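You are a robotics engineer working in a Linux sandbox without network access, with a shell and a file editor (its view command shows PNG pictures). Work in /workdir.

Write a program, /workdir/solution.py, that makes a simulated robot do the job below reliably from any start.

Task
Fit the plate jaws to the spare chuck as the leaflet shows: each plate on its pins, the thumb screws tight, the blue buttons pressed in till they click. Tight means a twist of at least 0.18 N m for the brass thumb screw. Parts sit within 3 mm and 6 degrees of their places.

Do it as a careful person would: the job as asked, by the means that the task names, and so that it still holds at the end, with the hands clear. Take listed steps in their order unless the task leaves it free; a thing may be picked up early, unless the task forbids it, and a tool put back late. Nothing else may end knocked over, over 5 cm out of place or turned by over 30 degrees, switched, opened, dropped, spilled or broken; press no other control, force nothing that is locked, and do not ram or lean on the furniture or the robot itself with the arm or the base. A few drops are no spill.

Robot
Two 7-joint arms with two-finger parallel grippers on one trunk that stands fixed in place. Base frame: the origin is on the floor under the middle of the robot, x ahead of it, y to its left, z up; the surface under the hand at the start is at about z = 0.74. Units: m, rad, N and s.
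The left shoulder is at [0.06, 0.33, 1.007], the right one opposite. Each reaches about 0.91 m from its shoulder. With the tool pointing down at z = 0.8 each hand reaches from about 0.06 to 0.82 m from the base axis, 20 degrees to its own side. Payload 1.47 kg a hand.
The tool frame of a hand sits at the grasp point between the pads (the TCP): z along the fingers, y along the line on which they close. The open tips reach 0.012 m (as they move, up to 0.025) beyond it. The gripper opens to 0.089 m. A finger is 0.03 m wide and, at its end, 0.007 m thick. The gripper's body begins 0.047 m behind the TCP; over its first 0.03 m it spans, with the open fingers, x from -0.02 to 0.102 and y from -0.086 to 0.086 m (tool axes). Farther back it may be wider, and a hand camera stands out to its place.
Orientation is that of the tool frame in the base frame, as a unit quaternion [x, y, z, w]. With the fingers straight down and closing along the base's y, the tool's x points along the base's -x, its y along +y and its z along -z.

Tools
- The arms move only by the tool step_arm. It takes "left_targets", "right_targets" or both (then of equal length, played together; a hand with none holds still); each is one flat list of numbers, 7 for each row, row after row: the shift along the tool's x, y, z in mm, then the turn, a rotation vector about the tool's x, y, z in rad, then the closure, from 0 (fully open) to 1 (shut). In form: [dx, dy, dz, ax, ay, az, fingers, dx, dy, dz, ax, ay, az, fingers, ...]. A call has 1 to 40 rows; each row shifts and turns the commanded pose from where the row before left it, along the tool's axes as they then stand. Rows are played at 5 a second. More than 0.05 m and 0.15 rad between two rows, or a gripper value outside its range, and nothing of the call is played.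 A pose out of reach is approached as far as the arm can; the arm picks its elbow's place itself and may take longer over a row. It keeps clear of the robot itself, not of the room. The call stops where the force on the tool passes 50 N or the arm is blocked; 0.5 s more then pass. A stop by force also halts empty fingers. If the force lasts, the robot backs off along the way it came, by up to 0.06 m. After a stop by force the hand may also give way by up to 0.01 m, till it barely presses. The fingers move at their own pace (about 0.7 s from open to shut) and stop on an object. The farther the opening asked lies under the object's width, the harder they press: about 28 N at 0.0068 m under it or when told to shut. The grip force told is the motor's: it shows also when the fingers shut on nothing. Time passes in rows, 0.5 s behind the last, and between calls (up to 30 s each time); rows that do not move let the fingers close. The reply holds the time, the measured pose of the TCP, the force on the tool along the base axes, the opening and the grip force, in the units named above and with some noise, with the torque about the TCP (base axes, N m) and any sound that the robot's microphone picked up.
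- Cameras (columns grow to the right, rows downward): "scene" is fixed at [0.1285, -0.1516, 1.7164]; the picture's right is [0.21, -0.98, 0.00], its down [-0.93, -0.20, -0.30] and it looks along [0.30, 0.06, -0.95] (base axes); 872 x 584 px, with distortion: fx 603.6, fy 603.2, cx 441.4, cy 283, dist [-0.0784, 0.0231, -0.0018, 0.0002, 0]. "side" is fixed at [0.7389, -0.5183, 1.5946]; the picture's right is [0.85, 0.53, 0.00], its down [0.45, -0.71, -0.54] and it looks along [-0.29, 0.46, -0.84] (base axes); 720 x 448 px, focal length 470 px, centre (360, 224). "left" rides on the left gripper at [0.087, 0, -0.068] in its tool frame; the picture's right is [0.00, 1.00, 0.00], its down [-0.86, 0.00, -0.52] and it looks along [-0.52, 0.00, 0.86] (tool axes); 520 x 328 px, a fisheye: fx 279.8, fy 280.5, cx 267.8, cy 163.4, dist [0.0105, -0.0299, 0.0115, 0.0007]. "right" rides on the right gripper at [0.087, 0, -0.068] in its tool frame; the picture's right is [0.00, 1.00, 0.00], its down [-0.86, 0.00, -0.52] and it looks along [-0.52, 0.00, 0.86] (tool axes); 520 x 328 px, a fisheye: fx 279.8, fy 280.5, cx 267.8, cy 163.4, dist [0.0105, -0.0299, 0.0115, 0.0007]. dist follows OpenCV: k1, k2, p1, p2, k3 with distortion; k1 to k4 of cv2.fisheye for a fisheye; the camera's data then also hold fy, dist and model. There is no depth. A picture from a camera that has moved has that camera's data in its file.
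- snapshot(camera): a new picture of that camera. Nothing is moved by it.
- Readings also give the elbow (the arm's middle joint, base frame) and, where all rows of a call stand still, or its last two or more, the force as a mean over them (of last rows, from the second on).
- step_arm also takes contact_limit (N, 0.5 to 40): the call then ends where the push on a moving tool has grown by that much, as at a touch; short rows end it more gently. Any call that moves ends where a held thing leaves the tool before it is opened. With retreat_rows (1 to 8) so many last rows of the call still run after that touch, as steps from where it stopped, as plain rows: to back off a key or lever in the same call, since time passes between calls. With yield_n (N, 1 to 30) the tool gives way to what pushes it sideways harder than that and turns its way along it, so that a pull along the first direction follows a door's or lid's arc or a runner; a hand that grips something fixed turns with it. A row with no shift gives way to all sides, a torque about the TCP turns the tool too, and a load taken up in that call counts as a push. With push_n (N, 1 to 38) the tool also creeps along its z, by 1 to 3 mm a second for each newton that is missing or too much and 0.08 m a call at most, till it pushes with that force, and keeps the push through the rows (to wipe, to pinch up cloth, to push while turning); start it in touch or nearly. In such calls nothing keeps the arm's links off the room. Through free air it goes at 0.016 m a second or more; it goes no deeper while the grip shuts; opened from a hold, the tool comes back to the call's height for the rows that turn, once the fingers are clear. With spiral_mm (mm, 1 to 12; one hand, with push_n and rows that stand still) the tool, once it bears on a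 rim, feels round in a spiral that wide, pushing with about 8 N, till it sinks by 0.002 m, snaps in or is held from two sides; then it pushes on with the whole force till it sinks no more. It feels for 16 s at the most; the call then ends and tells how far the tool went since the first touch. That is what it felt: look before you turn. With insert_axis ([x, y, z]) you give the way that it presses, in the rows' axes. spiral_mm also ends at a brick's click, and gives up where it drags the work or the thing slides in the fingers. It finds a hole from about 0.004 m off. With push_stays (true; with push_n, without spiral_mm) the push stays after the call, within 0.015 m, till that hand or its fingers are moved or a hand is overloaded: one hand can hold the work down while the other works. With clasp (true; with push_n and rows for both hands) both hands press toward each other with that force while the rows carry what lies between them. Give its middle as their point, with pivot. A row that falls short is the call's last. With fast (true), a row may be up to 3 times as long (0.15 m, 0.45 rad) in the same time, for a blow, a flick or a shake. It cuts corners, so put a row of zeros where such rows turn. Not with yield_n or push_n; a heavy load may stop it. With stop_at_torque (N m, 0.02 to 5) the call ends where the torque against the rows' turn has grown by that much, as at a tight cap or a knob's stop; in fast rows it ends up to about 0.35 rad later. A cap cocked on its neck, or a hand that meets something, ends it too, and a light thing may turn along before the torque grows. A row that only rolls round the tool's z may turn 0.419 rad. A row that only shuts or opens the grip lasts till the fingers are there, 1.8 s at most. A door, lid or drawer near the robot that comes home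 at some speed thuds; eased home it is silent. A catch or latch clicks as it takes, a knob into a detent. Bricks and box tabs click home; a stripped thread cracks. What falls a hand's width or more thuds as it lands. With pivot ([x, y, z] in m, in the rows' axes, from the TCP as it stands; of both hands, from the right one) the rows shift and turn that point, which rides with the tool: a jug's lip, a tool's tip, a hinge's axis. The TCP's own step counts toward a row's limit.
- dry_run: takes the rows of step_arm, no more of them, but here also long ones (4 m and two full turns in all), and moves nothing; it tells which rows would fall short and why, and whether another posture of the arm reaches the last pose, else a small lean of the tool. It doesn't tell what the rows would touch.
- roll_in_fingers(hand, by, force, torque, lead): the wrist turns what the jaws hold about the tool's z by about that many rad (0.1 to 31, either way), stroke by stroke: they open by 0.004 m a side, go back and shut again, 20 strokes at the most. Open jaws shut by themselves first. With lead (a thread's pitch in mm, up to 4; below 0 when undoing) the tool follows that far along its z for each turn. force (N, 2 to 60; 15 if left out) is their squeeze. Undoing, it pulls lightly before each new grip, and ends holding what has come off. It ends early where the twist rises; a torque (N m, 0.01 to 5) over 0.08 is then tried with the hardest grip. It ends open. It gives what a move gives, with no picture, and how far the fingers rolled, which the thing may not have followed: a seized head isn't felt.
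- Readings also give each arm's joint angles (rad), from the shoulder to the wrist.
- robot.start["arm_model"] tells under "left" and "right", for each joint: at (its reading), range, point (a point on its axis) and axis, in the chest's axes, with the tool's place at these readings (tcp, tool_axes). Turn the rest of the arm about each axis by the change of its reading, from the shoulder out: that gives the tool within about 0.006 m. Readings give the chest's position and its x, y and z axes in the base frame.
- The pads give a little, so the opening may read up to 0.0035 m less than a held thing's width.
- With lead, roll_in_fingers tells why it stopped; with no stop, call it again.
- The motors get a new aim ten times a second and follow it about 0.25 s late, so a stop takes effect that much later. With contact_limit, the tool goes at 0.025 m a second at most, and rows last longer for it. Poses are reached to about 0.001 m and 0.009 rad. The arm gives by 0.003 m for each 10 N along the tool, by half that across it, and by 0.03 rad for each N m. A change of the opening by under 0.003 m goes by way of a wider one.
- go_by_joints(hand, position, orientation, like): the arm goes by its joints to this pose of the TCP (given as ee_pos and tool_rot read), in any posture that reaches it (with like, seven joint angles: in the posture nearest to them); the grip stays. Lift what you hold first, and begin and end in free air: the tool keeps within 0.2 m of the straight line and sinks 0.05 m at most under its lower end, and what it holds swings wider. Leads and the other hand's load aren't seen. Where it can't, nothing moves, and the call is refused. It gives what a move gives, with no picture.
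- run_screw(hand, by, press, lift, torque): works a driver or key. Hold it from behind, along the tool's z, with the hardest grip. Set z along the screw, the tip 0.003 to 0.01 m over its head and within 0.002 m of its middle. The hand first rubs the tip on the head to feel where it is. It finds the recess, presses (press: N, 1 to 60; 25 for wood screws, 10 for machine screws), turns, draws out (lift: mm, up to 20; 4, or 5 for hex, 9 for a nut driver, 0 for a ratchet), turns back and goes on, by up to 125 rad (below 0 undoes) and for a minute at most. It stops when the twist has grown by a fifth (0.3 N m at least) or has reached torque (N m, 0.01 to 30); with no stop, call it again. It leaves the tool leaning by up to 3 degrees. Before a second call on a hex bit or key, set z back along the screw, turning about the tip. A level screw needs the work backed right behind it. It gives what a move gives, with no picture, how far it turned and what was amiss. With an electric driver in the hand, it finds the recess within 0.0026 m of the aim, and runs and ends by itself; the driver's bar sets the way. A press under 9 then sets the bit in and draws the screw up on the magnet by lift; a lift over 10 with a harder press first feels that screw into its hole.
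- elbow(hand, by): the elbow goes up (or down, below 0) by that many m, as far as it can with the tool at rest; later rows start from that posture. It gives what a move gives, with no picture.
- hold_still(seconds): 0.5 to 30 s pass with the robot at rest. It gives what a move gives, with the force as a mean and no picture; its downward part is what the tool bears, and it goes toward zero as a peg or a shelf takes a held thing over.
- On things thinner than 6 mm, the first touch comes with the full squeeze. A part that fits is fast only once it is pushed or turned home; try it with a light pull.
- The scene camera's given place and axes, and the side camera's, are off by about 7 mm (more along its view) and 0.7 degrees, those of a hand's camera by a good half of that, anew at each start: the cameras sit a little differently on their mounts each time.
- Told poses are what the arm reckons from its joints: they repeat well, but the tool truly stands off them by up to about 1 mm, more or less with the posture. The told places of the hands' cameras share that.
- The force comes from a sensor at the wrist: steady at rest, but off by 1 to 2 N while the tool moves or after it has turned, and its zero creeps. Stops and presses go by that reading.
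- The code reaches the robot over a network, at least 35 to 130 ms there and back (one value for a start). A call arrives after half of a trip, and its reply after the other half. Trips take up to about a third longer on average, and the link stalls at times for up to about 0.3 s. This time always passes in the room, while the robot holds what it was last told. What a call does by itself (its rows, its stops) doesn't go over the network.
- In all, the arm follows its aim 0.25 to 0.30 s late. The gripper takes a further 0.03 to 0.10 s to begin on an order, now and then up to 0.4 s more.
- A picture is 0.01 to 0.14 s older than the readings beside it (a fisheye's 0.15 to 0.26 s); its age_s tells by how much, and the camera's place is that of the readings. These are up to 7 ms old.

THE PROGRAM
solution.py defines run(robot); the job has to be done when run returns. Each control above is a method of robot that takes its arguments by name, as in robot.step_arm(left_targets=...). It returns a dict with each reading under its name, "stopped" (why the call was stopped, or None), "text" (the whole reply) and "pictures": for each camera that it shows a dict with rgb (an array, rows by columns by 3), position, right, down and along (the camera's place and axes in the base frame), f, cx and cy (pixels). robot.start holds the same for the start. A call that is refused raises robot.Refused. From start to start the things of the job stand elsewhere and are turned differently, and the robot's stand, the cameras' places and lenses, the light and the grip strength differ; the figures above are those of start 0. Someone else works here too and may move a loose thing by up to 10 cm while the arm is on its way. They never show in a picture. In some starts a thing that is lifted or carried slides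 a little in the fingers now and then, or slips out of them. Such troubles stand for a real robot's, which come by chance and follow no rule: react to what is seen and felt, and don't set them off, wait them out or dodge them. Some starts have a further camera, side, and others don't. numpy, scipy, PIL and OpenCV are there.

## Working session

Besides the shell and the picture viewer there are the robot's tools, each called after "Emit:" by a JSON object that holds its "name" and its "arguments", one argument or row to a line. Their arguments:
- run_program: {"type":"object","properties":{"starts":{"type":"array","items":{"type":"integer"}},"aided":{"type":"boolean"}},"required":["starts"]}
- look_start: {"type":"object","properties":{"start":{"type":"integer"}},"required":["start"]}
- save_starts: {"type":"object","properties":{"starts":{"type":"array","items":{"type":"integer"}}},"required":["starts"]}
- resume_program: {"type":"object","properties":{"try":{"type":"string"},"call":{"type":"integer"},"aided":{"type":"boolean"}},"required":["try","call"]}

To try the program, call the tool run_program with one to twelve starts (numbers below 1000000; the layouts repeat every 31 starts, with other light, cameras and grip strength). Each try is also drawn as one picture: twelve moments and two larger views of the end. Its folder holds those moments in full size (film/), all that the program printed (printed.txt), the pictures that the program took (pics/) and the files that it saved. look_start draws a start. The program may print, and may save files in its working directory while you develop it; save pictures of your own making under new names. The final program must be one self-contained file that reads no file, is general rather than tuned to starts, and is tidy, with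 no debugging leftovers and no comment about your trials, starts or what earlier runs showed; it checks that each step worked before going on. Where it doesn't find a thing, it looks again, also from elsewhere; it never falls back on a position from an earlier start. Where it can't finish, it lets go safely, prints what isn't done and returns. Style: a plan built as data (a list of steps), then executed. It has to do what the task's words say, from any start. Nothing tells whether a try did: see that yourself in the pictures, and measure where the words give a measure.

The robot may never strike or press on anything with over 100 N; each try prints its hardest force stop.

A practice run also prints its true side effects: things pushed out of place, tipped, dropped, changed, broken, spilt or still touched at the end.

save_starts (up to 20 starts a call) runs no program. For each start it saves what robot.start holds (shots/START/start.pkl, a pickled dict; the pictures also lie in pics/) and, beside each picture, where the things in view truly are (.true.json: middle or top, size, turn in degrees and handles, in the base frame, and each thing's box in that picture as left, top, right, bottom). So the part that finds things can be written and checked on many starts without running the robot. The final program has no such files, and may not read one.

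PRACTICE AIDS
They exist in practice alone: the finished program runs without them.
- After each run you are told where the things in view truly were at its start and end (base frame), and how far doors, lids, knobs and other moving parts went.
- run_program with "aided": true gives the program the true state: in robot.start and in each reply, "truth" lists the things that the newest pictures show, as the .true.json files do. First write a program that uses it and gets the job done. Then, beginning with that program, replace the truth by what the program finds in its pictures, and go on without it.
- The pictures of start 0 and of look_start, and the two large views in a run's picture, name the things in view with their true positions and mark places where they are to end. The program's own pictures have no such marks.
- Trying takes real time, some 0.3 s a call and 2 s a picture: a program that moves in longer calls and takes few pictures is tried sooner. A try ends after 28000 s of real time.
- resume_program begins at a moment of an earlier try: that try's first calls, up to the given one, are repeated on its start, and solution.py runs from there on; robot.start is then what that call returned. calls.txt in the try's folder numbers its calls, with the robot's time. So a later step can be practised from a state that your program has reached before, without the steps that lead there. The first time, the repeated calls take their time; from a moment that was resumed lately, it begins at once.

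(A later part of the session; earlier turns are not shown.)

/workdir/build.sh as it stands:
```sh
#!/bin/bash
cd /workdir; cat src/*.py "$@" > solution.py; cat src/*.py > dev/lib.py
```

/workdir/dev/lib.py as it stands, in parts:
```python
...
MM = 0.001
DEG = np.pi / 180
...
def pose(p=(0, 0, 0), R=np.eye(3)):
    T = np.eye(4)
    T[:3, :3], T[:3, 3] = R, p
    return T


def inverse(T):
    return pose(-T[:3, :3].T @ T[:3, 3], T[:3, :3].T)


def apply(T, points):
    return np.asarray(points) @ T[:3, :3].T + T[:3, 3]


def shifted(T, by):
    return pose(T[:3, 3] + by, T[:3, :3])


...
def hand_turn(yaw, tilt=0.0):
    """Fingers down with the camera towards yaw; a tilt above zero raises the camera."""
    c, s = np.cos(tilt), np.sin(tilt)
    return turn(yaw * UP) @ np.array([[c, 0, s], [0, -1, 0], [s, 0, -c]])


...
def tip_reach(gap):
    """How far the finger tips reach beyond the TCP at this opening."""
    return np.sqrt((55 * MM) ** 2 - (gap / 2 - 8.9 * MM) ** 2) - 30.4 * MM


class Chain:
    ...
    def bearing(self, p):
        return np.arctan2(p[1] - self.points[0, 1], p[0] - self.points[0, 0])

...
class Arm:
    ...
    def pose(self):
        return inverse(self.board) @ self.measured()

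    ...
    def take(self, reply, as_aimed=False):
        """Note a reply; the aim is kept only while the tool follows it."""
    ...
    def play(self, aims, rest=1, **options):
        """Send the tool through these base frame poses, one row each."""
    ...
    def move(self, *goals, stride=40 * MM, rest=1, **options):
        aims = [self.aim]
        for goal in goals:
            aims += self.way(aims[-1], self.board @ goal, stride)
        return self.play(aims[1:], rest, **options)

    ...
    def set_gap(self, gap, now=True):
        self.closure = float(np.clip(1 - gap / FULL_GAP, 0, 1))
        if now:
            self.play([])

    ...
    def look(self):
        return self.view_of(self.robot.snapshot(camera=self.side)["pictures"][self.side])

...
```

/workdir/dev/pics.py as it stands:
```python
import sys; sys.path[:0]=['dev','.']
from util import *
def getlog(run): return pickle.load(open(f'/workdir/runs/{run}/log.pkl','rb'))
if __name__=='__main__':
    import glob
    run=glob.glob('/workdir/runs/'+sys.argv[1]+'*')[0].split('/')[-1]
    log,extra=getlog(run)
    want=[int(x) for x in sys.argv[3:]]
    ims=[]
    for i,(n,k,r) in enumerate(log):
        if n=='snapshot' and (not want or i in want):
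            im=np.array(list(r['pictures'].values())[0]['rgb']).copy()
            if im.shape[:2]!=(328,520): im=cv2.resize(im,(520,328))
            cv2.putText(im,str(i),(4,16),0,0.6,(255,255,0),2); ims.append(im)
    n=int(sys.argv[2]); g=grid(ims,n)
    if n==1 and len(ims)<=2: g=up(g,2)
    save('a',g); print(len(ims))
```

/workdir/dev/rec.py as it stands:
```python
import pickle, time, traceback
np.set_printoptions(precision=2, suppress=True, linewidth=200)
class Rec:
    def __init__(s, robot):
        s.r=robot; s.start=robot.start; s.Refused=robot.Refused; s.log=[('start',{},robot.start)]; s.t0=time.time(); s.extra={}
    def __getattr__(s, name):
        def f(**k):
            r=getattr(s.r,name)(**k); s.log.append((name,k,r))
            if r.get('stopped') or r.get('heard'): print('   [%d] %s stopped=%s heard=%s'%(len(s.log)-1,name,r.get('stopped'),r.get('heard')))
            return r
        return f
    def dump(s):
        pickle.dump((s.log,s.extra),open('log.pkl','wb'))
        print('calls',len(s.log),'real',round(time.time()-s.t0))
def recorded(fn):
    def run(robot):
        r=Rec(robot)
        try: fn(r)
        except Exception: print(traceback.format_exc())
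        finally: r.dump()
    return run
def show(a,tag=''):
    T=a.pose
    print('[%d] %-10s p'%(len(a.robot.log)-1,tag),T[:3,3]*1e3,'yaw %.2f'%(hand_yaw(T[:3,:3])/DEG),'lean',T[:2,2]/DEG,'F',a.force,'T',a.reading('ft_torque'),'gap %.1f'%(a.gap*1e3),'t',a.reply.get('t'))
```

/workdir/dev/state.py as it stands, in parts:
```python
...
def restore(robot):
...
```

Emit:
{"name": "resume_program", "arguments": {
  "try": "009_start1",
  "call": 57
}}

```text
start 1: the program ran to its end; ended at 167 s after 63 calls; force stops 0; side effects: jaw plate is still touched; picture: runs/017_start1/film.png
truly, at the start (base frame, m): aluminium jaw plate middle [0.373, 0.273, 0.765], turned -90.0 degrees; aluminium jaw plate middle [0.521, 0.273, 0.765], turned -90.0 degrees; aluminium jaw plate middle [0.373, 0.18, 0.765], turned -90.0 degrees; aluminium jaw plate middle [0.521, 0.18, 0.765], turned -90.0 degrees; brass thumb screw middle [0.276, 0.067, 0.757], turned 0.0 degrees; brass thumb screw middle [0.281, -0.063, 0.757], turned -148.0 degrees; brass thumb screw middle [0.334, 0.045, 0.769], turned 67.0 degrees; brass thumb screw middle [0.499, -0.236, 0.769], turned -134.0 degrees; blue rubber button middle [0.574, 0.122, 0.765], turned 15.0 degrees; blue rubber button middle [0.341, -0.021, 0.765], turned 149.0 degrees; blue rubber button middle [0.33, -0.256, 0.753], turned -71.0 degrees; blue rubber button middle [0.513, -0.074, 0.765], turned 120.0 degrees; blue rubber button middle [0.284, -0.155, 0.753], turned -164.0 degrees; blue rubber button middle [0.555, -0.02, 0.765], turned 100.0 degrees; blue rubber button middle [0.445, -0.26, 0.749], turned 179.0 degrees; blue rubber button middle [0.576, -0.221, 0.765], turned -130.0 degrees
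truly, at the end (base frame, m): aluminium jaw plate middle [0.373, 0.273, 0.765], turned -90.0 degrees; aluminium jaw plate middle [0.521, 0.273, 0.765], turned -90.0 degrees; aluminium jaw plate middle [0.436, 0.102, 0.819], turned 90.0 degrees; aluminium jaw plate middle [0.521, 0.18, 0.765], turned -90.0 degrees; brass thumb screw middle [0.276, 0.067, 0.757], turned 0.0 degrees; brass thumb screw middle [0.281, -0.063, 0.757], turned -148.0 degrees; brass thumb screw middle [0.334, 0.045, 0.769], turned 67.0 degrees; brass thumb screw middle [0.499, -0.236, 0.769], turned -134.0 degrees; blue rubber button middle [0.574, 0.122, 0.765], turned 15.0 degrees; blue rubber button middle [0.341, -0.021, 0.765], turned 149.0 degrees; blue rubber button middle [0.33, -0.256, 0.753], turned -71.0 degrees; blue rubber button middle [0.513, -0.074, 0.765], turned 120.0 degrees; blue rubber button middle [0.284, -0.155, 0.753], turned -164.0 degrees; blue rubber button middle [0.555, -0.02, 0.765], turned 100.0 degrees; blue rubber button middle [0.445, -0.26, 0.749], turned 179.0 degrees; blue rubber button middle [0.576, -0.221, 0.765], turned -130.0 degrees
9.70 lean [ 0.14 -0.21] F [-0.2 -0.1 -1.8] T [ 0.02 -0.01  0.  ] gap 54.8 t 143.4
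variant 0 -0.8 2.5
[42] inward     p [ 1.27 66.19 95.44] yaw -179.38 lean [ 0.03 -0.1 ] F [-3.36  6.22  3.69] T [ 0.06 -0.04 -0.1 ] gap 54.8 t 144.9
[43] open       p [ 1.27 66.29 95.44] yaw -179.38 lean [ 0.03 -0.21] F [-0.1 -0.3 -0.1] T [ 0.05 -0.02  0.01] gap 59.2 t 146.3
    open [ 5 13] plate [ 0.16 53.84 83.06] normal [-0.33  0.04] yaw 90.99
[45] shut       p [ 1.17 66.29 95.44] yaw -179.38 lean [ 0.03 -0.21] F [-0.2 -0.4  0.1] T [ 0.06 -0.04  0.01] gap 54.8 t 148.1
[46] free       p [ 1.07 66.59 96.84] yaw 179.59 lean [ 0.03 -0.21] F [-0.5 -0.2 -1.5] T [ 0.04 -0.08  0.  ] gap 54.8 t 149.2
variant 0 1.2 2.5
[47] inward     p [ 1.37 66.29 95.14] yaw 178.79 lean [ 0.03 -0.1 ] F [-1.47  4.91  2.6 ] T [ 0.06 -0.04  0.04] gap 54.8 t 150.6
[48] open       p [ 1.37 66.39 95.14] yaw 178.56 lean [ 0.02 -0.21] F [-0.1 -0.1 -0. ] T [ 0.01 -0.01 -0.01] gap 59.2 t 152.5
    open [ 5  7 13 14] plate [ 0.25 53.49 82.69] normal [-0.29  0.01] yaw 89.02
[50] shut       p [ 1.37 66.49 95.24] yaw 178.56 lean [ 0.14 -0.21] F [-0.3  0.2  0.1] T [-0.03 -0.04 -0.01] gap 54.8 t 154.2
[51] free       p [ 1.27 66.59 96.24] yaw 179.82 lean [ 0.03 -0.21] F [ 0.2 -0.2 -1.2] T [0.04 0.03 0.  ] gap 54.8 t 155.3
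variant 0 0 1
[52] inward     p [ 1.47 66.18 95.44] yaw 179.70 lean [ 0.03 -0.1 ] F [-1.88  3.81  1.7 ] T [ 0.09 -0.02 -0.07] gap 54.8 t 156.8
[53] open       p [ 1.57 66.18 95.44] yaw 179.70 lean [ 0.03 -0.21] F [ 0.1 -0.2 -0.1] T [0.03 0.   0.01] gap 59.2 t 158.2
    open [ 5  7 13] plate [ 0.09 53.73 83.17] normal [-0.29  0.06] yaw 90.18
[55] shut       p [ 1.47 66.38 95.44] yaw 179.70 lean [ 0.03 -0.21] F [-0.1 -0.3 -0. ] T [ 0.03 -0.03  0.  ] gap 54.8 t 160.0
[56] free       p [ 1.07 66.39 96.04] yaw 179.70 lean [ 0.03 -0.21] F [-0.3  0.2 -1.2] T [-0.02 -0.05  0.  ] gap 54.8 t 161.2
variant 0 0 0.5
[57] inward     p [ 1.17 66.49 95.34] yaw 179.70 lean [ 0.03 -0.21] F [-1.4   0.81  2.8 ] T [-0.01 -0.01 -0.02] gap 54.8 t 162.7
[58] open       p [ 1.37 66.19 94.34] yaw 179.70 lean [ 0.03 -0.21] F [-0.6  0.1 -0.2] T [-0.02 -0.09  0.01] gap 59.2 t 163.7
    open [ 5  7 13] plate [ 0.07 53.66 83.22] normal [-0.29 -0.11] yaw 90.13
[60] shut       p [ 1.37 66.19 94.54] yaw 179.70 lean [ 0.03 -0.21] F [-0.5  0.  -0. ] T [ 0.02 -0.08  0.  ] gap 54.8 t 165.5
[61] free       p [ 1.17 66.39 96.24] yaw 179.70 lean [ 0.03 -0.21] F [-0.3 -0.1 -1.5] T [ 0.02 -0.05  0.  ] gap 54.8 t 166.5
calls 62 real 133
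```

```bash
cd /workdir && cat $(ls -d runs/* | tail -1)/printed.txt | grep -v "shut " | cut -c1-150
```

```text
[1] free       p [ 1.07 66.99 96.44] yaw 179.70 lean [ 0.03 -0.21] F [-0.2 -0.1 -1.1] T [ 0.03 -0.03  0.  ] gap 55.2 t 94.4
variant 0 0 2.5
[2] inward     p [ 1.37 66.38 95.94] yaw 179.82 lean [0.03 0.13] F [-3.07  6.22  4.29] T [ 0.13  0.03 -0.01] gap 55.2 t 95.8
[3] open       p [ 1.37 66.48 95.94] yaw 179.82 lean [0.14 0.13] F [-0.2 -0.6 -0.1] T [ 0.1  -0.03  0.  ] gap 59.2 t 97.7
    open [ 5  7 13 14] plate [-0.02 53.37 82.77] normal [-0.27 -0.09] yaw 90.00
[6] free       p [ 1.27 66.59 96.44] yaw 179.82 lean [0.03 0.13] F [ 0.2 -0.3 -1.4] T [0.05 0.03 0.01] gap 55.2 t 100.5
variant 0.7 0 2.5
[7] inward     p [ 1.37 66.38 96.04] yaw 179.82 lean [0.14 0.13] F [-1.87  5.31  4.4 ] T [ 0.06  0.03 -0.03] gap 55.2 t 102.0
[8] open       p [ 1.47 66.38 96.04] yaw 179.82 lean [0.14 0.13] F [ 0.3 -0.2 -0.4] T [0.05 0.04 0.01] gap 59.2 t 103.7
    open [ 5  7 13] plate [-0.09 53.59 83.03] normal [-0.3  -0.07] yaw 90.00
[11] free       p [ 1.27 66.39 96.64] yaw 179.82 lean [0.14 0.13] F [-0.2 -0.2 -1.2] T [ 0.04 -0.03  0.01] gap 55.2 t 106.5
variant -0.7 0 2.5
[12] inward     p [ 1.37 66.48 95.94] yaw 179.82 lean [ 0.03 -0.21] F [-4.67  5.53  5.79] T [ 0.13  0.02 -0.06] gap 55.2 t 107.9
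[13] open       p [ 1.37 66.48 96.04] yaw 179.82 lean [ 0.03 -0.21] F [ 0.1 -0.3  0. ] T [0.05 0.01 0.02] gap 59.2 t 109.6
    open [ 5  7 13] plate [-0.07 53.62 83.07] normal [-0.23 -0.21] yaw 89.98
[16] free       p [ 1.37 66.68 96.54] yaw 179.82 lean [ 0.03 -0.21] F [-0.3 -0.3 -1.4] T [ 0.05 -0.03  0.02] gap 54.8 t 112.4
variant 0 0.4 2.5
[17] inward     p [ 1.57 66.58 96.04] yaw 179.47 lean [ 0.03 -0.21] F [-1.97  5.41  4.2 ] T [-0.01  0.    0.04] gap 54.8 t 113.9
[18] open       p [ 1.57 66.58 96.14] yaw 179.47 lean [ 0.02 -0.33] F [-0.  -0.   0.3] T [ 0.   -0.01  0.02] gap 59.2 t 115.3
    open [ 5  7 13] plate [-0.18 53.79 83.29] normal [-0.17 -0.23] yaw 89.79
[21] free       p [ 1.47 66.68 96.64] yaw 179.47 lean [ 0.03 -0.21] F [ 0.5 -0.  -0.8] T [0.   0.06 0.  ] gap 54.8 t 118.2
variant 0 -0.4 2.5
[22] inward     p [ 1.47 66.48 96.14] yaw 179.93 lean [ 0.03 -0.21] F [-3.77  6.63  5.39] T [ 0.06  0.01 -0.09] gap 54.8 t 119.6
[23] open       p [ 1.57 66.58 96.24] yaw 179.93 lean [ 0.03 -0.33] F [-0.  -0.1 -0. ] T [ 0.02 -0.01  0.01] gap 59.2 t 121.1
    open [ 5  7 13] plate [ 0.02 53.74 83.09] normal [-0.28 -0.11] yaw 90.26
[26] free       p [ 1.27 66.69 96.64] yaw 179.93 lean [ 0.03 -0.21] F [-0.  -0.3 -0.1] T [ 0.05 -0.01  0.  ] gap 54.8 t 123.9
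variant 1.4 0 2.5
[27] inward     p [ 0.57 66.49 96.24] yaw 179.93 lean [ 0.03 -0.21] F [-1.47  5.01  4.2 ] T [ 0.11  0.02 -0.07] gap 54.8 t 125.3
[28] open       p [ 0.57 66.59 96.24] yaw 179.93 lean [ 0.03 -0.21] F [ 0.1 -0.4  0.1] T [0.06 0.01 0.  ] gap 59.2 t 126.8
    open [ 5  7 13 14] plate [-0.69 53.39 82.67] normal [-0.22 -0.11] yaw 90.26
[31] free       p [ 1.37 66.38 96.64] yaw 179.93 lean [ 0.03 -0.21] F [-0.59  1.9  -0.2 ] T [ 0.03 -0.03 -0.02] gap 54.8 t 130.4
variant -1.4 0 2.5
[32] inward     p [ 1.76 66.18 96.44] yaw 179.70 lean [-0.2 -0.1] F [-6.75  8.45  5.69] T [ 0.    0.03 -0.18] gap 54.8 t 131.9
[33] open       p [ 1.57 66.28 95.34] yaw 179.59 lean [-0.2  -0.21] F [ 0.1 -0.1  0.3] T [0.02 0.01 0.01] gap 59.2 t 134.8
    open [ 5  7 13 14] plate [ 0.31 53.26 82.52] normal [-0.29 -0.13] yaw 89.89
[36] free       p [ 1.07 66.69 96.74] yaw 179.59 lean [ 0.14 -0.33] F [ 0.  -0.3 -1.7] T [ 0.05 -0.01  0.  ] gap 54.8 t 137.7
variant 0 0.8 2.5
[37] inward     p [ 1.57 66.28 95.34] yaw 179.13 lean [ 0.14 -0.21] F [-1.47  4.51  2.5 ] T [ 0.09 -0.05  0.05] gap 54.8 t 139.1
[38] open       p [ 1.67 66.28 95.44] yaw 179.13 lean [ 0.14 -0.33] F [ 0.   0.  -0.1] T [0.   0.   0.01] gap 59.2 t 140.6
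    open [ 5  7 13 14] plate [ 0.31 53.28 82.53] normal [-0.32  0.02] yaw 89.58
[41] free       p [ 1.36 66.48 97.04] yaw 179.70 lean [ 0.14 -0.21] F [-0.2 -0.1 -1.8] T [ 0.02 -0.01  0.  ] gap 54.8 t 143.4
variant 0 -0.8 2.5
[42] inward     p [ 1.27 66.19 95.44] yaw -179.38 lean [ 0.03 -0.1 ] F [-3.36  6.22  3.69] T [ 0.06 -0.04 -0.1 ] gap 54.8 t 144.9
[43] open       p [ 1.27 66.29 95.44] yaw -179.38 lean [ 0.03 -0.21] F [-0.1 -0.3 -0.1] T [ 0.05 -0.02  0.01] gap 59.2 t 146.3
    open [ 5 13] plate [ 0.16 53.84 83.06] normal [-0.33  0.04] yaw 90.99
[46] free       p [ 1.07 66.59 96.84] yaw 179.59 lean [ 0.03 -0.21] F [-0.5 -0.2 -1.5] T [ 0.04 -0.08  0.  ] gap 54.8 t 149.2
variant 0 1.2 2.5
[47] inward     p [ 1.37 66.29 95.14] yaw 178.79 lean [ 0.03 -0.1 ] F [-1.47  4.91  2.6 ] T [ 0.06 -0.04  0.04] gap 54.8 t 150.6
[48] open       p [ 1.37 66.39 95.14] yaw 178.56 lean [ 0.02 -0.21] F [-0.1 -0.1 -0. ] T [ 0.01 -0.01 -0.01] gap 59.2 t 152.5
    open [ 5  7 13 14] plate [ 0.25 53.49 82.69] normal [-0.29  0.01] yaw 89.02
[51] free       p [ 1.27 66.59 96.24] yaw 179.82 lean [ 0.03 -0.21] F [ 0.2 -0.2 -1.2] T [0.04 0.03 0.  ] gap 54.8 t 155.3
variant 0 0 1
[52] inward     p [ 1.47 66.18 95.44] yaw 179.70 lean [ 0.03 -0.1 ] F [-1.88  3.81  1.7 ] T [ 0.09 -0.02 -0.07] gap 54.8 t 156.8
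[53] open       p [ 1.57 66.18 95.44] yaw 179.70 lean [ 0.03 -0.21] F [ 0.1 -0.2 -0.1] T [0.03 0.   0.01] gap 59.2 t 158.2
    open [ 5  7 13] plate [ 0.09 53.73 83.17] normal [-0.29  0.06] yaw 90.18
[56] free       p [ 1.07 66.39 96.04] yaw 179.70 lean [ 0.03 -0.21] F [-0.3  0.2 -1.2] T [-0.02 -0.05  0.  ] gap 54.8 t 161.2
variant 0 0 0.5
[57] inward     p [ 1.17 66.49 95.34] yaw 179.70 lean [ 0.03 -0.21] F [-1.4   0.81  2.8 ] T [-0.01 -0.01 -0.02] gap 54.8 t 162.7
[58] open       p [ 1.37 66.19 94.34] yaw 179.70 lean [ 0.03 -0.21] F [-0.6  0.1 -0.2] T [-0.02 -0.09  0.01] gap 59.2 t 163.7
    open [ 5  7 13] plate [ 0.07 53.66 83.22] normal [-0.29 -0.11] yaw 90.13
[61] free       p [ 1.17 66.39 96.24] yaw 179.70 lean [ 0.03 -0.21] F [-0.3 -0.1 -1.5] T [ 0.02 -0.05  0.  ] gap 54.8 t 166.5
calls 62 real 133
```

```bash
cd /workdir && cat > dev/e8.py <<'EOF'
def rep(r): print({k:v for k,v in r.items() if not k.startswith(('left_','right_','chest','text','pictures','left j','right j'))})
@recorded
def run(robot):
    L,R=restore(robot); L.closure=1
    base=lambda p,yaw: inverse(L.board)@pose(p,hand_turn(yaw))
    robot.step_arm(left_targets=[0,-2.5,-1,0,0,0,1]+[0,0,0,0,0,0,1])
    L.set_gap(59*MM);  L.set_gap(68*MM); L.move(shifted(L.pose,[0,0,0.06]))
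    L.move(base([0.35,0.40,1.0],-90*DEG))
    p=apply(inverse(R.board),[0.334,0.045,0.752]); print(p)
    def at(p,tip,gap,yaw): return pose([p[0],p[1],tip+tip_reach(gap)],hand_turn(yaw))
    R.set_gap(45*MM,False)
    R.move(at(p,0.14,0.026,0))
    R.move(at(p,0.075,0.026,0))
    R.move(at(p,0.035,0.026,0),stride=0.02); show(R)
    R.set_gap(0); R.play([],rest=2); show(R,'shut')
    R.move(at(p,0.13,0.026,0),stride=0.02); show(R)
    h=np.array([0,0.0536])
    R.move(at(h,0.125,0.026,0)); show(R); R.look()
    # tip is 23 below finger tips
    R.move(at(h,0.0818+0.023+0.003,0.026,0)); show(R); R.look()
    R.play([shifted(R.aim,[0,0,-0.001*k]) for k in range(1,8)],contact_limit=3); show(R,'touch'); R.look()
    r=R.play([],rest=2,push_n=6,spiral_mm=3); rep(r); show(R,'spiral'); R.look()
EOF
./build.sh dev/rec.py dev/fits.py dev/state.py dev/e8.py
```

```text
(no output)
```

Emit:
{"name": "resume_program", "arguments": {
  "try": "009_start1",
  "call": 57
}}

```text
start 1: the program ran to its end; ended at 123 s after 21 calls; force stops 0; side effects: jaw screw is still touched; picture: runs/018_start1/film.png
truly, at the start (base frame, m): aluminium jaw plate middle [0.373, 0.273, 0.765], turned -90.0 degrees; aluminium jaw plate middle [0.521, 0.273, 0.765], turned -90.0 degrees; aluminium jaw plate middle [0.373, 0.18, 0.765], turned -90.0 degrees; aluminium jaw plate middle [0.521, 0.18, 0.765], turned -90.0 degrees; brass thumb screw middle [0.276, 0.067, 0.757], turned 0.0 degrees; brass thumb screw middle [0.281, -0.063, 0.757], turned -148.0 degrees; brass thumb screw middle [0.334, 0.045, 0.769], turned 67.0 degrees; brass thumb screw middle [0.499, -0.236, 0.769], turned -134.0 degrees; blue rubber button middle [0.574, 0.122, 0.765], turned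 15.0 degrees; blue rubber button middle [0.341, -0.021, 0.765], turned 149.0 degrees; blue rubber button middle [0.33, -0.256, 0.753], turned -71.0 degrees; blue rubber button middle [0.513, -0.074, 0.765], turned 120.0 degrees; blue rubber button middle [0.284, -0.155, 0.753], turned -164.0 degrees; blue rubber button middle [0.555, -0.02, 0.765], turned 100.0 degrees; blue rubber button middle [0.445, -0.26, 0.749], turned 179.0 degrees; blue rubber button middle [0.576, -0.221, 0.765], turned -130.0 degrees
truly, at the end (base frame, m): aluminium jaw plate middle [0.373, 0.273, 0.765], turned -90.0 degrees; aluminium jaw plate middle [0.521, 0.273, 0.765], turned -90.0 degrees; aluminium jaw plate middle [0.435, 0.102, 0.817], turned 90.0 degrees; aluminium jaw plate middle [0.521, 0.18, 0.765], turned -90.0 degrees; brass thumb screw middle [0.276, 0.067, 0.757], turned 0.0 degrees; brass thumb screw middle [0.281, -0.063, 0.757], turned -148.0 degrees; brass thumb screw middle [0.435, 0.089, 0.828], turned 67.0 degrees; brass thumb screw middle [0.499, -0.236, 0.769], turned -134.0 degrees; blue rubber button middle [0.574, 0.122, 0.765], turned 15.0 degrees; blue rubber button middle [0.341, -0.021, 0.765], turned 149.0 degrees; blue rubber button middle [0.33, -0.256, 0.753], turned -71.0 degrees; blue rubber button middle [0.513, -0.074, 0.765], turned 120.0 degrees; blue rubber button middle [0.284, -0.155, 0.753], turned -164.0 degrees; blue rubber button middle [0.555, -0.02, 0.765], turned 100.0 degrees; blue rubber button middle [0.445, -0.26, 0.749], turned 179.0 degrees; blue rubber button middle [0.576, -0.221, 0.765], turned -130.0 degrees
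[-0.1   0.01  0.01]
[8]            p [-98.88  10.16  60.67] yaw -0.13 lean [ 0.14 -0.02] F [-0.6  0.6 -0. ] T [ 0.09 -0.11 -0.02] gap 45.2 t 108.7
[10] shut       p [-98.88  10.16  60.77] yaw -0.13 lean [ 0.14 -0.02] F [-0.6  0.8 -0. ] T [ 0.06 -0.12 -0.02] gap 26.0 t 111.0
[11]            p [-99.13  10.19 156.17] yaw -0.13 lean [ 0.14 -0.02] F [-0.7  0.8 -0.9] T [ 0.06 -0.12 -0.02] gap 26.0 t 112.8
[12]            p [  2.17  53.86 151.31] yaw -0.13 lean [0.15 0.21] F [-0.6  0.7 -1. ] T [ 0.07 -0.11 -0.02] gap 26.0 t 114.3
[14]            p [ -0.72  53.16 131.91] yaw -0.13 lean [-0.2  -0.13] F [-0.9  0.6 -0.7] T [ 0.08 -0.16 -0.02] gap 26.0 t 115.5
   [16] step_arm stopped=stopped in row 5 (right hand): the force on the tool changed by as much as was asked; the commanded pose now lies on the row's line, as far along as the tool got heard=None
[16] touch      p [ -0.22  53.26 130.81] yaw -0.13 lean [-0.2  -0.13] F [ 0.2  0.4 -0. ] T [-0.05  0.03  0.  ] gap 26.0 t 117.1
   [18] step_arm stopped=stopped in row 2 (right hand): it sank and bears again, or is held from two sides; the commanded pose is now the measured one heard=None
{'stopped': 'stopped in row 2 (right hand): it sank and bears again, or is held from two sides; the commanded pose is now the measured one', 't': 123.0, 'the right tool went since the first touch': [0.0022, 0.0001, -0.0105], 'stopped in row 2 (right hand)': 'it sank and bears again, or is held from two sides; the commanded pose is now the measured one'}
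[18] spiral     p [  1.79  53.25 120.21] yaw -0.01 lean [-0.2   0.21] F [0.2 0.5 0.5] T [0.03 0.01 0.01] gap 26.0 t 123.0
calls 20 real 54
```

```bash
cd /workdir && tail -5 runs/018_start1/calls.txt && cat > dev/e8.py <<'EOF'
def rep(r): print({k:v for k,v in r.items() if not k.startswith(('left_','right_','chest','text','pictures','left j'))})
@recorded
def run(robot):
    L,R=restore(robot); R.closure=1
    show(R)
    R.set_gap(34*MM); 
    g=pose([-0.0002,0.0536,R.pose[2,3]],hand_turn(0)); R.move(g); show(R); R.look()
    for k in range(4):
        t=time.time()
        r=R.take(robot.roll_in_fingers(hand='right',by=20,torque=0.25,lead=1.0)); rep(r); print(r['text'][:50], r['right_joint angles'], time.time()-t); show(R,'rolled'); R.look()
        if r['stopped']: break
EOF
./build.sh dev/rec.py dev/fits.py dev/state.py dev/e8.py
```

```text
74 115.6 s snapshot
75 117.1 s step_arm
76 117.2 s snapshot
77 123.0 s step_arm
78 123.1 s snapshot
```

Emit:
{"name": "resume_program", "arguments": {
  "try": "018_start1",
  "call": 77
}}

```text
start 1: the program ran to its end; ended at 284 s after 11 calls; force stops 0; side effects: none; picture: runs/019_start1/film.png
truly, at the start (base frame, m): aluminium jaw plate middle [0.373, 0.273, 0.765], turned -90.0 degrees; aluminium jaw plate middle [0.521, 0.273, 0.765], turned -90.0 degrees; aluminium jaw plate middle [0.373, 0.18, 0.765], turned -90.0 degrees; aluminium jaw plate middle [0.521, 0.18, 0.765], turned -90.0 degrees; brass thumb screw middle [0.276, 0.067, 0.757], turned 0.0 degrees; brass thumb screw middle [0.281, -0.063, 0.757], turned -148.0 degrees; brass thumb screw middle [0.334, 0.045, 0.769], turned 67.0 degrees; brass thumb screw middle [0.499, -0.236, 0.769], turned -134.0 degrees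; blue rubber button middle [0.574, 0.122, 0.765], turned 15.0 degrees; blue rubber button middle [0.341, -0.021, 0.765], turned 149.0 degrees; blue rubber button middle [0.33, -0.256, 0.753], turned -71.0 degrees; blue rubber button middle [0.513, -0.074, 0.765], turned 120.0 degrees; blue rubber button middle [0.284, -0.155, 0.753], turned -164.0 degrees; blue rubber button middle [0.555, -0.02, 0.765], turned 100.0 degrees; blue rubber button middle [0.445, -0.26, 0.749], turned 179.0 degrees; blue rubber button middle [0.576, -0.221, 0.765], turned -130.0 degrees
truly, at the end (base frame, m): aluminium jaw plate middle [0.373, 0.273, 0.765], turned -90.0 degrees; aluminium jaw plate middle [0.521, 0.273, 0.765], turned -90.0 degrees; aluminium jaw plate middle [0.435, 0.102, 0.817], turned 90.0 degrees; aluminium jaw plate middle [0.521, 0.18, 0.765], turned -90.0 degrees; brass thumb screw middle [0.276, 0.067, 0.757], turned 0.0 degrees; brass thumb screw middle [0.281, -0.063, 0.757], turned -148.0 degrees; brass thumb screw middle [0.435, 0.089, 0.822], turned 47.0 degrees; brass thumb screw middle [0.499, -0.236, 0.769], turned -134.0 degrees; blue rubber button middle [0.574, 0.122, 0.765], turned 15.0 degrees; blue rubber button middle [0.341, -0.021, 0.765], turned 149.0 degrees; blue rubber button middle [0.33, -0.256, 0.753], turned -71.0 degrees; blue rubber button middle [0.513, -0.074, 0.765], turned 120.0 degrees; blue rubber button middle [0.284, -0.155, 0.753], turned -164.0 degrees; blue rubber button middle [0.555, -0.02, 0.765], turned 100.0 degrees; blue rubber button middle [0.445, -0.26, 0.749], turned 179.0 degrees; blue rubber button middle [0.576, -0.221, 0.765], turned -130.0 degrees
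[0]            p [  1.89  53.25 120.51] yaw -0.01 lean [-0.2   0.21] F [0.2 0.5 0.5] T [0.03 0.01 0.01] gap 26.0 t 123.0
[2]            p [ -0.31  53.45 120.11] yaw -0.13 lean [ 0.26 -0.13] F [ 0.3 -0.2  0. ] T [0.03 0.04 0.  ] gap 33.6 t 125.3
{'stopped': None, 't': 187.6, 'fingers rolled': 17.628, 'strokes': 7}
t: 187.6
left_ee_pos: [0.3496, 0.3998, 1.0005]
lef [0.908, 0.426, -0.08, 1.799, 0.056, 0.923, 2.723] 81.10849356651306
[4] rolled     p [  0.89  53.45 118.71] yaw -110.24 lean [-0.67  0.19] F [ 0.2 -0.2  0. ] T [-0.03  0.03  0.02] gap 38.8 t 187.6
{'stopped': None, 't': 249.5, 'fingers rolled': 15.708, 'strokes': 6}
t: 249.5
left_ee_pos: [0.3496, 0.3998, 1.0005]
lef [0.93, 0.433, -0.105, 1.801, 0.065, 0.916, 2.719] 86.93835639953613
[6] rolled     p [  0.79  54.15 115.31] yaw -110.33 lean [-0.42  0.23] F [ 0.5 -0.4 -0.2] T [-0.01  0.09  0.03] gap 38.8 t 249.5
   [8] roll_in_fingers stopped=the twist at the wrist rose to the torque asked for heard=None
{'stopped': 'the twist at the wrist rose to the torque asked for', 't': 283.6, 'fingers rolled': 4.485, 'strokes': 4}
t: 283.6
left_ee_pos: [0.3496, 0.3998, 1.0005]
lef [0.572, 0.449, 0.3, 1.798, -0.143, 0.923, 0.353] 56.54746890068054
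[8] rolled     p [  0.99  53.75 114.91] yaw 32.97 lean [-0.79  0.34] F [-0.1  0.1 -0. ] T [-0.01 -0.03  0.02] gap 38.8 t 283.6
calls 10 real 241
```

```bash
cd /workdir && cat $(ls -d runs/* | tail -1)/printed.txt | cut -c1-600; python3 dev/pics.py 019 3
```

```text
[0]            p [  1.89  53.25 120.51] yaw -0.01 lean [-0.2   0.21] F [0.2 0.5 0.5] T [0.03 0.01 0.01] gap 26.0 t 123.0
[2]            p [ -0.31  53.45 120.11] yaw -0.13 lean [ 0.26 -0.13] F [ 0.3 -0.2  0. ] T [0.03 0.04 0.  ] gap 33.6 t 125.3
{'stopped': None, 't': 187.6, 'fingers rolled': 17.628, 'strokes': 7}
t: 187.6
left_ee_pos: [0.3496, 0.3998, 1.0005]
lef [0.908, 0.426, -0.08, 1.799, 0.056, 0.923, 2.723] 81.10849356651306
[4] rolled     p [  0.89  53.45 118.71] yaw -110.24 lean [-0.67  0.19] F [ 0.2 -0.2  0. ] T [-0.03  0.03  0.02] gap 38.8 t 187.6
{'stopped': None, 't': 249.5, 'fingers rolled': 15.708, 'strokes': 6}
t: 249.5
left_ee_pos: [0.3496, 0.3998, 1.0005]
lef [0.93, 0.433, -0.105, 1.801, 0.065, 0.916, 2.719] 86.93835639953613
[6] rolled     p [  0.79  54.15 115.31] yaw -110.33 lean [-0.42  0.23] F [ 0.5 -0.4 -0.2] T [-0.01  0.09  0.03] gap 38.8 t 249.5
   [8] roll_in_fingers stopped=the twist at the wrist rose to the torque asked for heard=None
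{'stopped': 'the twist at the wrist rose to the torque asked for', 't': 283.6, 'fingers rolled': 4.485, 'strokes': 4}
t: 283.6
left_ee_pos: [0.3496, 0.3998, 1.0005]
lef [0.572, 0.449, 0.3, 1.798, -0.143, 0.923, 0.353] 56.54746890068054
[8] rolled     p [  0.99  53.75 114.91] yaw 32.97 lean [-0.79  0.34] F [-0.1  0.1 -0. ] T [-0.01 -0.03  0.02] gap 38.8 t 283.6
calls 10 real 241
4
```

```bash
cd /workdir
cat > dev/e8.py <<'EOF'
def rep(r): print({k:v for k,v in r.items() if not k.startswith(('left_','right_','chest','text','pictures','left j'))})
@recorded
def run(robot):
    L,R=restore(robot); R.closure=1
    show(R)
    R.set_gap(34*MM); 
    b=R.chain.bearing((R.board@R.pose)[:3,3])
    g=pose([-0.0002,0.0536,R.pose[2,3]],hand_turn(b+2.5)); R.move(g); show(R)
    op=R.closure
    for k in range(10):
        t=time.time()
        R.set_gap(0)
        r=robot.step_arm(right_targets=[0,0,0.066,0,0,0.416,1]*12,stop_at_torque=0.24); R.reply=r; show(R,'turned'); print(r['right_joint angles'],r['right joints allow a turn about the tool\'s z of'] if 'right joints allow a turn about the tool\'s z of' in r else '')
        if r['stopped']: break
        R.reply=robot.step_arm(right_targets=[0,0,0,0,0,0,op]*2+[0,0,0,0,0,-0.416,op]*12); show(R,'back'); print(time.time()-t)
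    R.look()
    for k in range(6):
        R.reply=robot.step_arm(right_targets=[0,0,0,0,0,0.03,1]+[0,0,0,0,0,0,1]*2); show(R,'more')
EOF
./build.sh dev/rec.py dev/fits.py dev/state.py dev/e8.py
```

```text
(no output)
```

Emit:
{"name": "resume_program", "arguments": {
  "try": "018_start1",
  "call": 77
}}

```text
start 1: the program ran to its end; ended at 197 s after 34 calls; force stops 0; side effects: jaw screw is still touched; picture: runs/020_start1/film.png
truly, at the start (base frame, m): aluminium jaw plate middle [0.373, 0.273, 0.765], turned -90.0 degrees; aluminium jaw plate middle [0.521, 0.273, 0.765], turned -90.0 degrees; aluminium jaw plate middle [0.373, 0.18, 0.765], turned -90.0 degrees; aluminium jaw plate middle [0.521, 0.18, 0.765], turned -90.0 degrees; brass thumb screw middle [0.276, 0.067, 0.757], turned 0.0 degrees; brass thumb screw middle [0.281, -0.063, 0.757], turned -148.0 degrees; brass thumb screw middle [0.334, 0.045, 0.769], turned 67.0 degrees; brass thumb screw middle [0.499, -0.236, 0.769], turned -134.0 degrees; blue rubber button middle [0.574, 0.122, 0.765], turned 15.0 degrees; blue rubber button middle [0.341, -0.021, 0.765], turned 149.0 degrees; blue rubber button middle [0.33, -0.256, 0.753], turned -71.0 degrees; blue rubber button middle [0.513, -0.074, 0.765], turned 120.0 degrees; blue rubber button middle [0.284, -0.155, 0.753], turned -164.0 degrees; blue rubber button middle [0.555, -0.02, 0.765], turned 100.0 degrees; blue rubber button middle [0.445, -0.26, 0.749], turned 179.0 degrees; blue rubber button middle [0.576, -0.221, 0.765], turned -130.0 degrees
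truly, at the end (base frame, m): aluminium jaw plate middle [0.373, 0.273, 0.765], turned -90.0 degrees; aluminium jaw plate middle [0.521, 0.273, 0.765], turned -90.0 degrees; aluminium jaw plate middle [0.435, 0.102, 0.817], turned 90.0 degrees; aluminium jaw plate middle [0.521, 0.18, 0.765], turned -90.0 degrees; brass thumb screw middle [0.276, 0.067, 0.757], turned 0.0 degrees; brass thumb screw middle [0.281, -0.063, 0.757], turned -148.0 degrees; brass thumb screw middle [0.435, 0.089, 0.822], turned 50.0 degrees; brass thumb screw middle [0.499, -0.236, 0.769], turned -134.0 degrees; blue rubber button middle [0.574, 0.122, 0.765], turned 15.0 degrees; blue rubber button middle [0.341, -0.021, 0.765], turned 149.0 degrees; blue rubber button middle [0.33, -0.256, 0.753], turned -71.0 degrees; blue rubber button middle [0.513, -0.074, 0.765], turned 120.0 degrees; blue rubber button middle [0.284, -0.155, 0.753], turned -164.0 degrees; blue rubber button middle [0.555, -0.02, 0.765], turned 100.0 degrees; blue rubber button middle [0.445, -0.26, 0.749], turned 179.0 degrees; blue rubber button middle [0.576, -0.221, 0.765], turned -130.0 degrees
13] turned     p [ -0.01  53.15 115.51] yaw -95.23 lean [0.28 0.05] F [ 1.7 -1.1  0.2] T [ 0.03 -0.04 -0.04] gap 25.6 t 158.3
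[0.827, 0.422, 0.016, 1.815, -0.01, 0.902, 2.508] [0.698, -6.109]
[14] back       p [ -0.51  54.25 115.51] yaw -168.54 lean [0.25 0.12] F [-0.3 -0.4 -0.4] T [ 0.06 -0.05  0.01] gap 33.6 t 161.9
13.730322360992432
[16] turned     p [  0.29  52.75 114.51] yaw -94.75 lean [ 0.19 -0.03] F [ 1.4 -0.8  0.6] T [ 0.05 -0.02 -0.01] gap 25.6 t 166.0
[0.841, 0.422, 0.0, 1.817, -0.005, 0.901, 2.496] [0.698, -6.109]
[17] back       p [  0.09  53.25 114.41] yaw -168.42 lean [0.26 0.  ] F [0.5 0.2 0. ] T [-0.03  0.08 -0.01] gap 33.6 t 169.7
11.579819202423096
[19] turned     p [  0.29  53.15 113.81] yaw -95.07 lean [ 0.11 -0.1 ] F [ 0.7 -0.7  2.8] T [ 0.01 -0.05 -0.01] gap 26.0 t 173.8
[0.834, 0.426, 0.009, 1.812, -0.007, 0.904, 2.503] [0.698, -6.109]
[20] back       p [ -0.91  53.55 112.71] yaw -168.31 lean [ 0.16 -0.12] F [0.  0.2 0.1] T [-0.04  0.    0.01] gap 33.6 t 177.8
10.142688035964966
[22] turned     p [  0.09  52.65 112.11] yaw -94.75 lean [ 0.19 -0.03] F [ 1.2 -0.4  0.5] T [ 0.   -0.05 -0.05] gap 26.0 t 181.9
[0.843, 0.426, -0.003, 1.819, -0.002, 0.894, 2.494] [0.698, -6.109]
[23] back       p [ -1.31  53.95 112.41] yaw -168.42 lean [0.24 0.23] F [0.  0.3 0.5] T [-0.04  0.   -0.01] gap 33.6 t 185.6
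13.593518495559692
   [25] step_arm stopped=stopped in row 10 (right hand): the torque grew by the amount asked; the commanded pose is now the measured one heard=None
[25] turned     p [ -1.51  53.35 111.81] yaw 3.42 lean [-0.08 -0.14] F [-3.2  -0.59  3.  ] T [-0.1  -0.07 -0.17] gap 25.6 t 189.1
[0.6, 0.443, 0.274, 1.813, -0.147, 0.908, 0.88] [2.443, -4.363]
[27] more       p [ -1.51  53.35 111.81] yaw 2.16 lean [0.14 0.1 ] F [-3.1   0.21  1.9 ] T [-0.11 -0.02  0.06] gap 25.6 t 190.5
[28] more       p [ -1.41  53.35 111.81] yaw 0.56 lean [0.14 0.1 ] F [-3.2   0.61  1.8 ] T [-0.11 -0.01  0.06] gap 25.6 t 191.8
[29] more       p [ -1.31  53.45 111.81] yaw -1.27 lean [-0.08 -0.02] F [-3.5   0.61  1.8 ] T [ 0.01 -0.06  0.04] gap 25.6 t 193.0
[30] more       p [ -1.11  53.45 111.81] yaw -2.76 lean [-0.08  0.21] F [-3.6   0.41  1.8 ] T [ 0.04 -0.06  0.06] gap 25.6 t 194.3
[31] more       p [ -0.61  53.45 111.71] yaw -4.71 lean [-0.19  0.11] F [-3.6   0.31  1.7 ] T [ 0.02 -0.1   0.1 ] gap 25.6 t 195.5
[32] more       p [ -0.51  53.45 111.71] yaw -6.09 lean [-0.19  0.11] F [-3.3   0.31  2.  ] T [-0.12  0.02  0.13] gap 25.6 t 196.9
calls 33 real 118
```

```bash
cd /workdir && cat $(ls -d runs/* | tail -1)/printed.txt | cut -c1-200 | head -30
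```

```text
[0]            p [  1.89  53.25 120.51] yaw -0.01 lean [-0.2   0.21] F [0.2 0.5 0.5] T [0.03 0.01 0.01] gap 26.0 t 123.0
[2]            p [ -0.31  53.65 119.61] yaw -168.54 lean [ 0.05 -0.25] F [ 0.4 -0.7 -0.8] T [-0.07  0.09  0.04] gap 33.6 t 130.3
[4] turned     p [  0.09  52.65 119.01] yaw -94.91 lean [ 0.19 -0.03] F [ 1.7 -0.7  0. ] T [ 0.   -0.03 -0.01] gap 25.6 t 134.4
[0.785, 0.417, 0.063, 1.812, -0.037, 0.911, 2.52] [0.698, -6.109]
[5] back       p [ -0.21  54.05 118.91] yaw -168.42 lean [ 0.14 -0.01] F [ 0.1 -0.3  0. ] T [0.04 0.   0.  ] gap 33.6 t 138.1
13.2177095413208
[7] turned     p [  0.19  52.85 118.31] yaw -95.07 lean [ 0.03 -0.02] F [ 1.3 -1.6  1.7] T [-0.03 -0.04  0.  ] gap 25.6 t 142.2
[0.819, 0.421, 0.024, 1.808, -0.014, 0.913, 2.506] [0.698, -6.109]
[8] back       p [ -0.41  53.35 117.61] yaw -168.31 lean [0.13 0.11] F [ 0.2 -0.   0.3] T [-0.01  0.03  0.  ] gap 33.6 t 145.8
11.524807214736938
[10] turned     p [ -0.01  52.85 117.01] yaw -94.91 lean [ 0.02 -0.18] F [ 1.1 -0.5  0.1] T [ 0.04 -0.06 -0.05] gap 26.0 t 150.1
[0.833, 0.422, 0.01, 1.808, -0.007, 0.913, 2.498] [0.698, -6.109]
[11] back       p [ -0.51  54.15 116.81] yaw -168.54 lean [ 0.16 -0.12] F [0.2 0.3 0.1] T [-0.03  0.02  0.  ] gap 33.6 t 154.2
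11.012331485748291
[13] turned     p [ -0.01  53.15 115.51] yaw -95.23 lean [0.28 0.05] F [ 1.7 -1.1  0.2] T [ 0.03 -0.04 -0.04] gap 25.6 t 158.3
[0.827, 0.422, 0.016, 1.815, -0.01, 0.902, 2.508] [0.698, -6.109]
[14] back       p [ -0.51  54.25 115.51] yaw -168.54 lean [0.25 0.12] F [-0.3 -0.4 -0.4] T [ 0.06 -0.05  0.01] gap 33.6 t 161.9
13.730322360992432
[16] turned     p [  0.29  52.75 114.51] yaw -94.75 lean [ 0.19 -0.03] F [ 1.4 -0.8  0.6] T [ 0.05 -0.02 -0.01] gap 25.6 t 166.0
[0.841, 0.422, 0.0, 1.817, -0.005, 0.901, 2.496] [0.698, -6.109]
[17] back       p [  0.09  53.25 114.41] yaw -168.42 lean [0.26 0.  ] F [0.5 0.2 0. ] T [-0.03  0.08 -0.01] gap 33.6 t 169.7
11.579819202423096
[19] turned     p [  0.29  53.15 113.81] yaw -95.07 lean [ 0.11 -0.1 ] F [ 0.7 -0.7  2.8] T [ 0.01 -0.05 -0.01] gap 26.0 t 173.8
[0.834, 0.426, 0.009, 1.812, -0.007, 0.904, 2.503] [0.698, -6.109]
[20] back       p [ -0.91  53.55 112.71] yaw -168.31 lean [ 0.16 -0.12] F [0.  0.2 0.1] T [-0.04  0.    0.01] gap 33.6 t 177.8
10.142688035964966
[22] turned     p [  0.09  52.65 112.11] yaw -94.75 lean [ 0.19 -0.03] F [ 1.2 -0.4  0.5] T [ 0.   -0.05 -0.05] gap 26.0 t 181.9
[0.843, 0.426, -0.003, 1.819, -0.002, 0.894, 2.494] [0.698, -6.109]
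[23] back       p [ -1.31  53.95 112.41] yaw -168.42 lean [0.24 0.23] F [0.  0.3 0.5] T [-0.04  0.   -0.01] gap 33.6 t 185.6
13.593518495559692
```

```bash
cd /workdir && tail -3 runs/019_start1/calls.txt && cat > dev/e8.py <<'EOF'
def rep(r): print({k:v for k,v in r.items() if not k.startswith(('left_','right_','chest','text','pictures','left j'))})
@recorded
def run(robot):
    L,R=restore(robot); R.closure=1
    show(R); R.set_gap(0); show(R)
    for k in range(14):
        R.reply=robot.step_arm(right_targets=[0,0,0,0,0,0.03,1]+[0,0,0,0,0,0,1]*3); show(R,'more')
    R.set_gap(36*MM)
    r=R.take(robot.roll_in_fingers(hand='right',by=2,torque=0.6,lead=1.0)); rep(r); show(R)
    print(r['text'])
EOF
./build.sh dev/rec.py dev/fits.py dev/state.py dev/e8.py
```

```text
86 249.6 s snapshot
87 283.6 s roll_in_fingers
88 283.7 s snapshot
```

Emit:
{"name": "resume_program", "arguments": {
  "try": "019_start1",
  "call": 87
}}

```text
start 1: the program ran to its end; ended at 316 s after 19 calls; force stops 0; side effects: none; picture: runs/021_start1/film.png
truly, at the start (base frame, m): aluminium jaw plate middle [0.373, 0.273, 0.765], turned -90.0 degrees; aluminium jaw plate middle [0.521, 0.273, 0.765], turned -90.0 degrees; aluminium jaw plate middle [0.373, 0.18, 0.765], turned -90.0 degrees; aluminium jaw plate middle [0.521, 0.18, 0.765], turned -90.0 degrees; brass thumb screw middle [0.276, 0.067, 0.757], turned 0.0 degrees; brass thumb screw middle [0.281, -0.063, 0.757], turned -148.0 degrees; brass thumb screw middle [0.334, 0.045, 0.769], turned 67.0 degrees; brass thumb screw middle [0.499, -0.236, 0.769], turned -134.0 degrees; blue rubber button middle [0.574, 0.122, 0.765], turned 15.0 degrees; blue rubber button middle [0.341, -0.021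, 0.765], turned 149.0 degrees; blue rubber button middle [0.33, -0.256, 0.753], turned -71.0 degrees; blue rubber button middle [0.513, -0.074, 0.765], turned 120.0 degrees; blue rubber button middle [0.284, -0.155, 0.753], turned -164.0 degrees; blue rubber button middle [0.555, -0.02, 0.765], turned 100.0 degrees; blue rubber button middle [0.445, -0.26, 0.749], turned 179.0 degrees; blue rubber button middle [0.576, -0.221, 0.765], turned -130.0 degrees
truly, at the end (base frame, m): aluminium jaw plate middle [0.373, 0.273, 0.765], turned -90.0 degrees; aluminium jaw plate middle [0.521, 0.273, 0.765], turned -90.0 degrees; aluminium jaw plate middle [0.436, 0.103, 0.817], turned 89.0 degrees; aluminium jaw plate middle [0.521, 0.18, 0.765], turned -90.0 degrees; brass thumb screw middle [0.276, 0.067, 0.757], turned 0.0 degrees; brass thumb screw middle [0.281, -0.063, 0.757], turned -148.0 degrees; brass thumb screw middle [0.436, 0.089, 0.822], turned 31.0 degrees; brass thumb screw middle [0.499, -0.236, 0.769], turned -134.0 degrees; blue rubber button middle [0.574, 0.122, 0.765], turned 15.0 degrees; blue rubber button middle [0.341, -0.021, 0.765], turned 149.0 degrees; blue rubber button middle [0.33, -0.256, 0.753], turned -71.0 degrees; blue rubber button middle [0.513, -0.074, 0.765], turned 120.0 degrees; blue rubber button middle [0.284, -0.155, 0.753], turned -164.0 degrees; blue rubber button middle [0.555, -0.02, 0.765], turned 100.0 degrees; blue rubber button middle [0.445, -0.26, 0.749], turned 179.0 degrees; blue rubber button middle [0.576, -0.221, 0.765], turned -130.0 degrees
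[-0.3 -0.2  0.2] T [-0.05 -0.07  0.27] gap 25.6 t 289.4
[5] more       p [  1.19  53.65 115.31] yaw 26.22 lean [-0.63  0.3 ] F [ 0.4 -0.1 -0.1] T [ 0.06 -0.01  0.2 ] gap 25.6 t 290.8
[6] more       p [  1.19  53.65 115.31] yaw 24.83 lean [-0.63  0.31] F [ 0.1 -0.1  0.1] T [ 0.02 -0.01  0.22] gap 25.6 t 292.3
[7] more       p [  1.19  53.65 115.31] yaw 23.19 lean [-0.62  0.32] F [0.4 0.1 0. ] T [-0.03 -0.03  0.27] gap 25.6 t 293.8
[8] more       p [  1.19  53.55 115.31] yaw 21.55 lean [-0.51  0.35] F [0.  0.3 0.2] T [-0.09 -0.02  0.31] gap 25.6 t 295.2
[9] more       p [  1.09  53.55 115.31] yaw 19.91 lean [-0.5   0.35] F [-0.2  0.4  0.3] T [-0.06 -0.02  0.29] gap 25.6 t 296.7
[10] more       p [  1.19  53.55 115.31] yaw 17.82 lean [-0.49  0.36] F [-0.  -0.1  0.1] T [ 0.03 -0.04  0.27] gap 26.0 t 298.1
[11] more       p [  1.29  53.55 115.31] yaw 16.08 lean [-0.49  0.37] F [ 0.6 -0.2  0.1] T [-0.01  0.03  0.3 ] gap 26.0 t 299.6
[12] more       p [  1.39  53.65 115.31] yaw 14.46 lean [-0.79  0.11] F [ 0.4 -0.  -0.2] T [ 0.03 -0.02  0.26] gap 26.0 t 301.0
[13] more       p [  1.29  53.65 115.31] yaw 12.73 lean [-0.79  0.12] F [-0.1 -0.1  0.3] T [-0.07 -0.09  0.22] gap 26.0 t 302.5
[14] more       p [  1.29  53.65 115.31] yaw 11.01 lean [-0.68  0.14] F [-0.  -0.3  0.2] T [0.06 0.01 0.2 ] gap 26.0 t 303.9
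[15] more       p [  1.29  53.65 115.31] yaw 9.16 lean [-0.67  0.16] F [0.8 0.6 0.2] T [0.   0.06 0.26] gap 26.0 t 305.4
{'stopped': None, 't': 315.7, 'fingers rolled': 2.007, 'strokes': 2}
[17]            p [  1.29  54.75 115.11] yaw -105.72 lean [-0.5  0.3] F [ 0.4 -0.   0.4] T [-0.05  0.07  0.03] gap 38.8 t 315.7
t: 315.7
left_ee_pos: [0.3496, 0.3998, 1.0005]
left_tool_rot: [0.708, -0.706, -0.003, 0.003]
left_ft_force: [-0.4, 0.1, 0.1]
left_mean force: [-0.42, 0.11, 0.05]
left_ft_torque: [-0.06, -0.02, 0.04]
left_finger_gap: 0.0684
left_gripper_force: 0.1
left_joint angles: [0.031, -0.63, -0.215, 2.487, -0.133, 1.285, -1.672]
left_elbow: [-0.0711, 0.3449, 1.274]
right_ee_pos: [0.4358, 0.0902, 0.8551]
right_tool_rot: [-0.605, 0.797, 0.005, -0.002]
right_ft_force: [0.4, 0.0, 0.4]
right_mean force: [0.31, -0.54, 0.33]
right_ft_torque: [-0.05, 0.07, 0.03]
right_finger_gap: 0.0388
right_gripper_force: 0.0
right_joint angles: [0.922, 0.433, -0.094, 1.801, 0.063, 0.913, 2.639]
right_elbow: [0.1672, -0.197, 1.2509]
chest position: [0.0001, -0.0, 1.007]
chest axes: [[1.0, 0.0, 0.0], [0.0, 1.0, 0.0], [0.0, 0.0, 1.0]]
fingers rolled: 2.007
strokes: 2
calls 18 real 74
```

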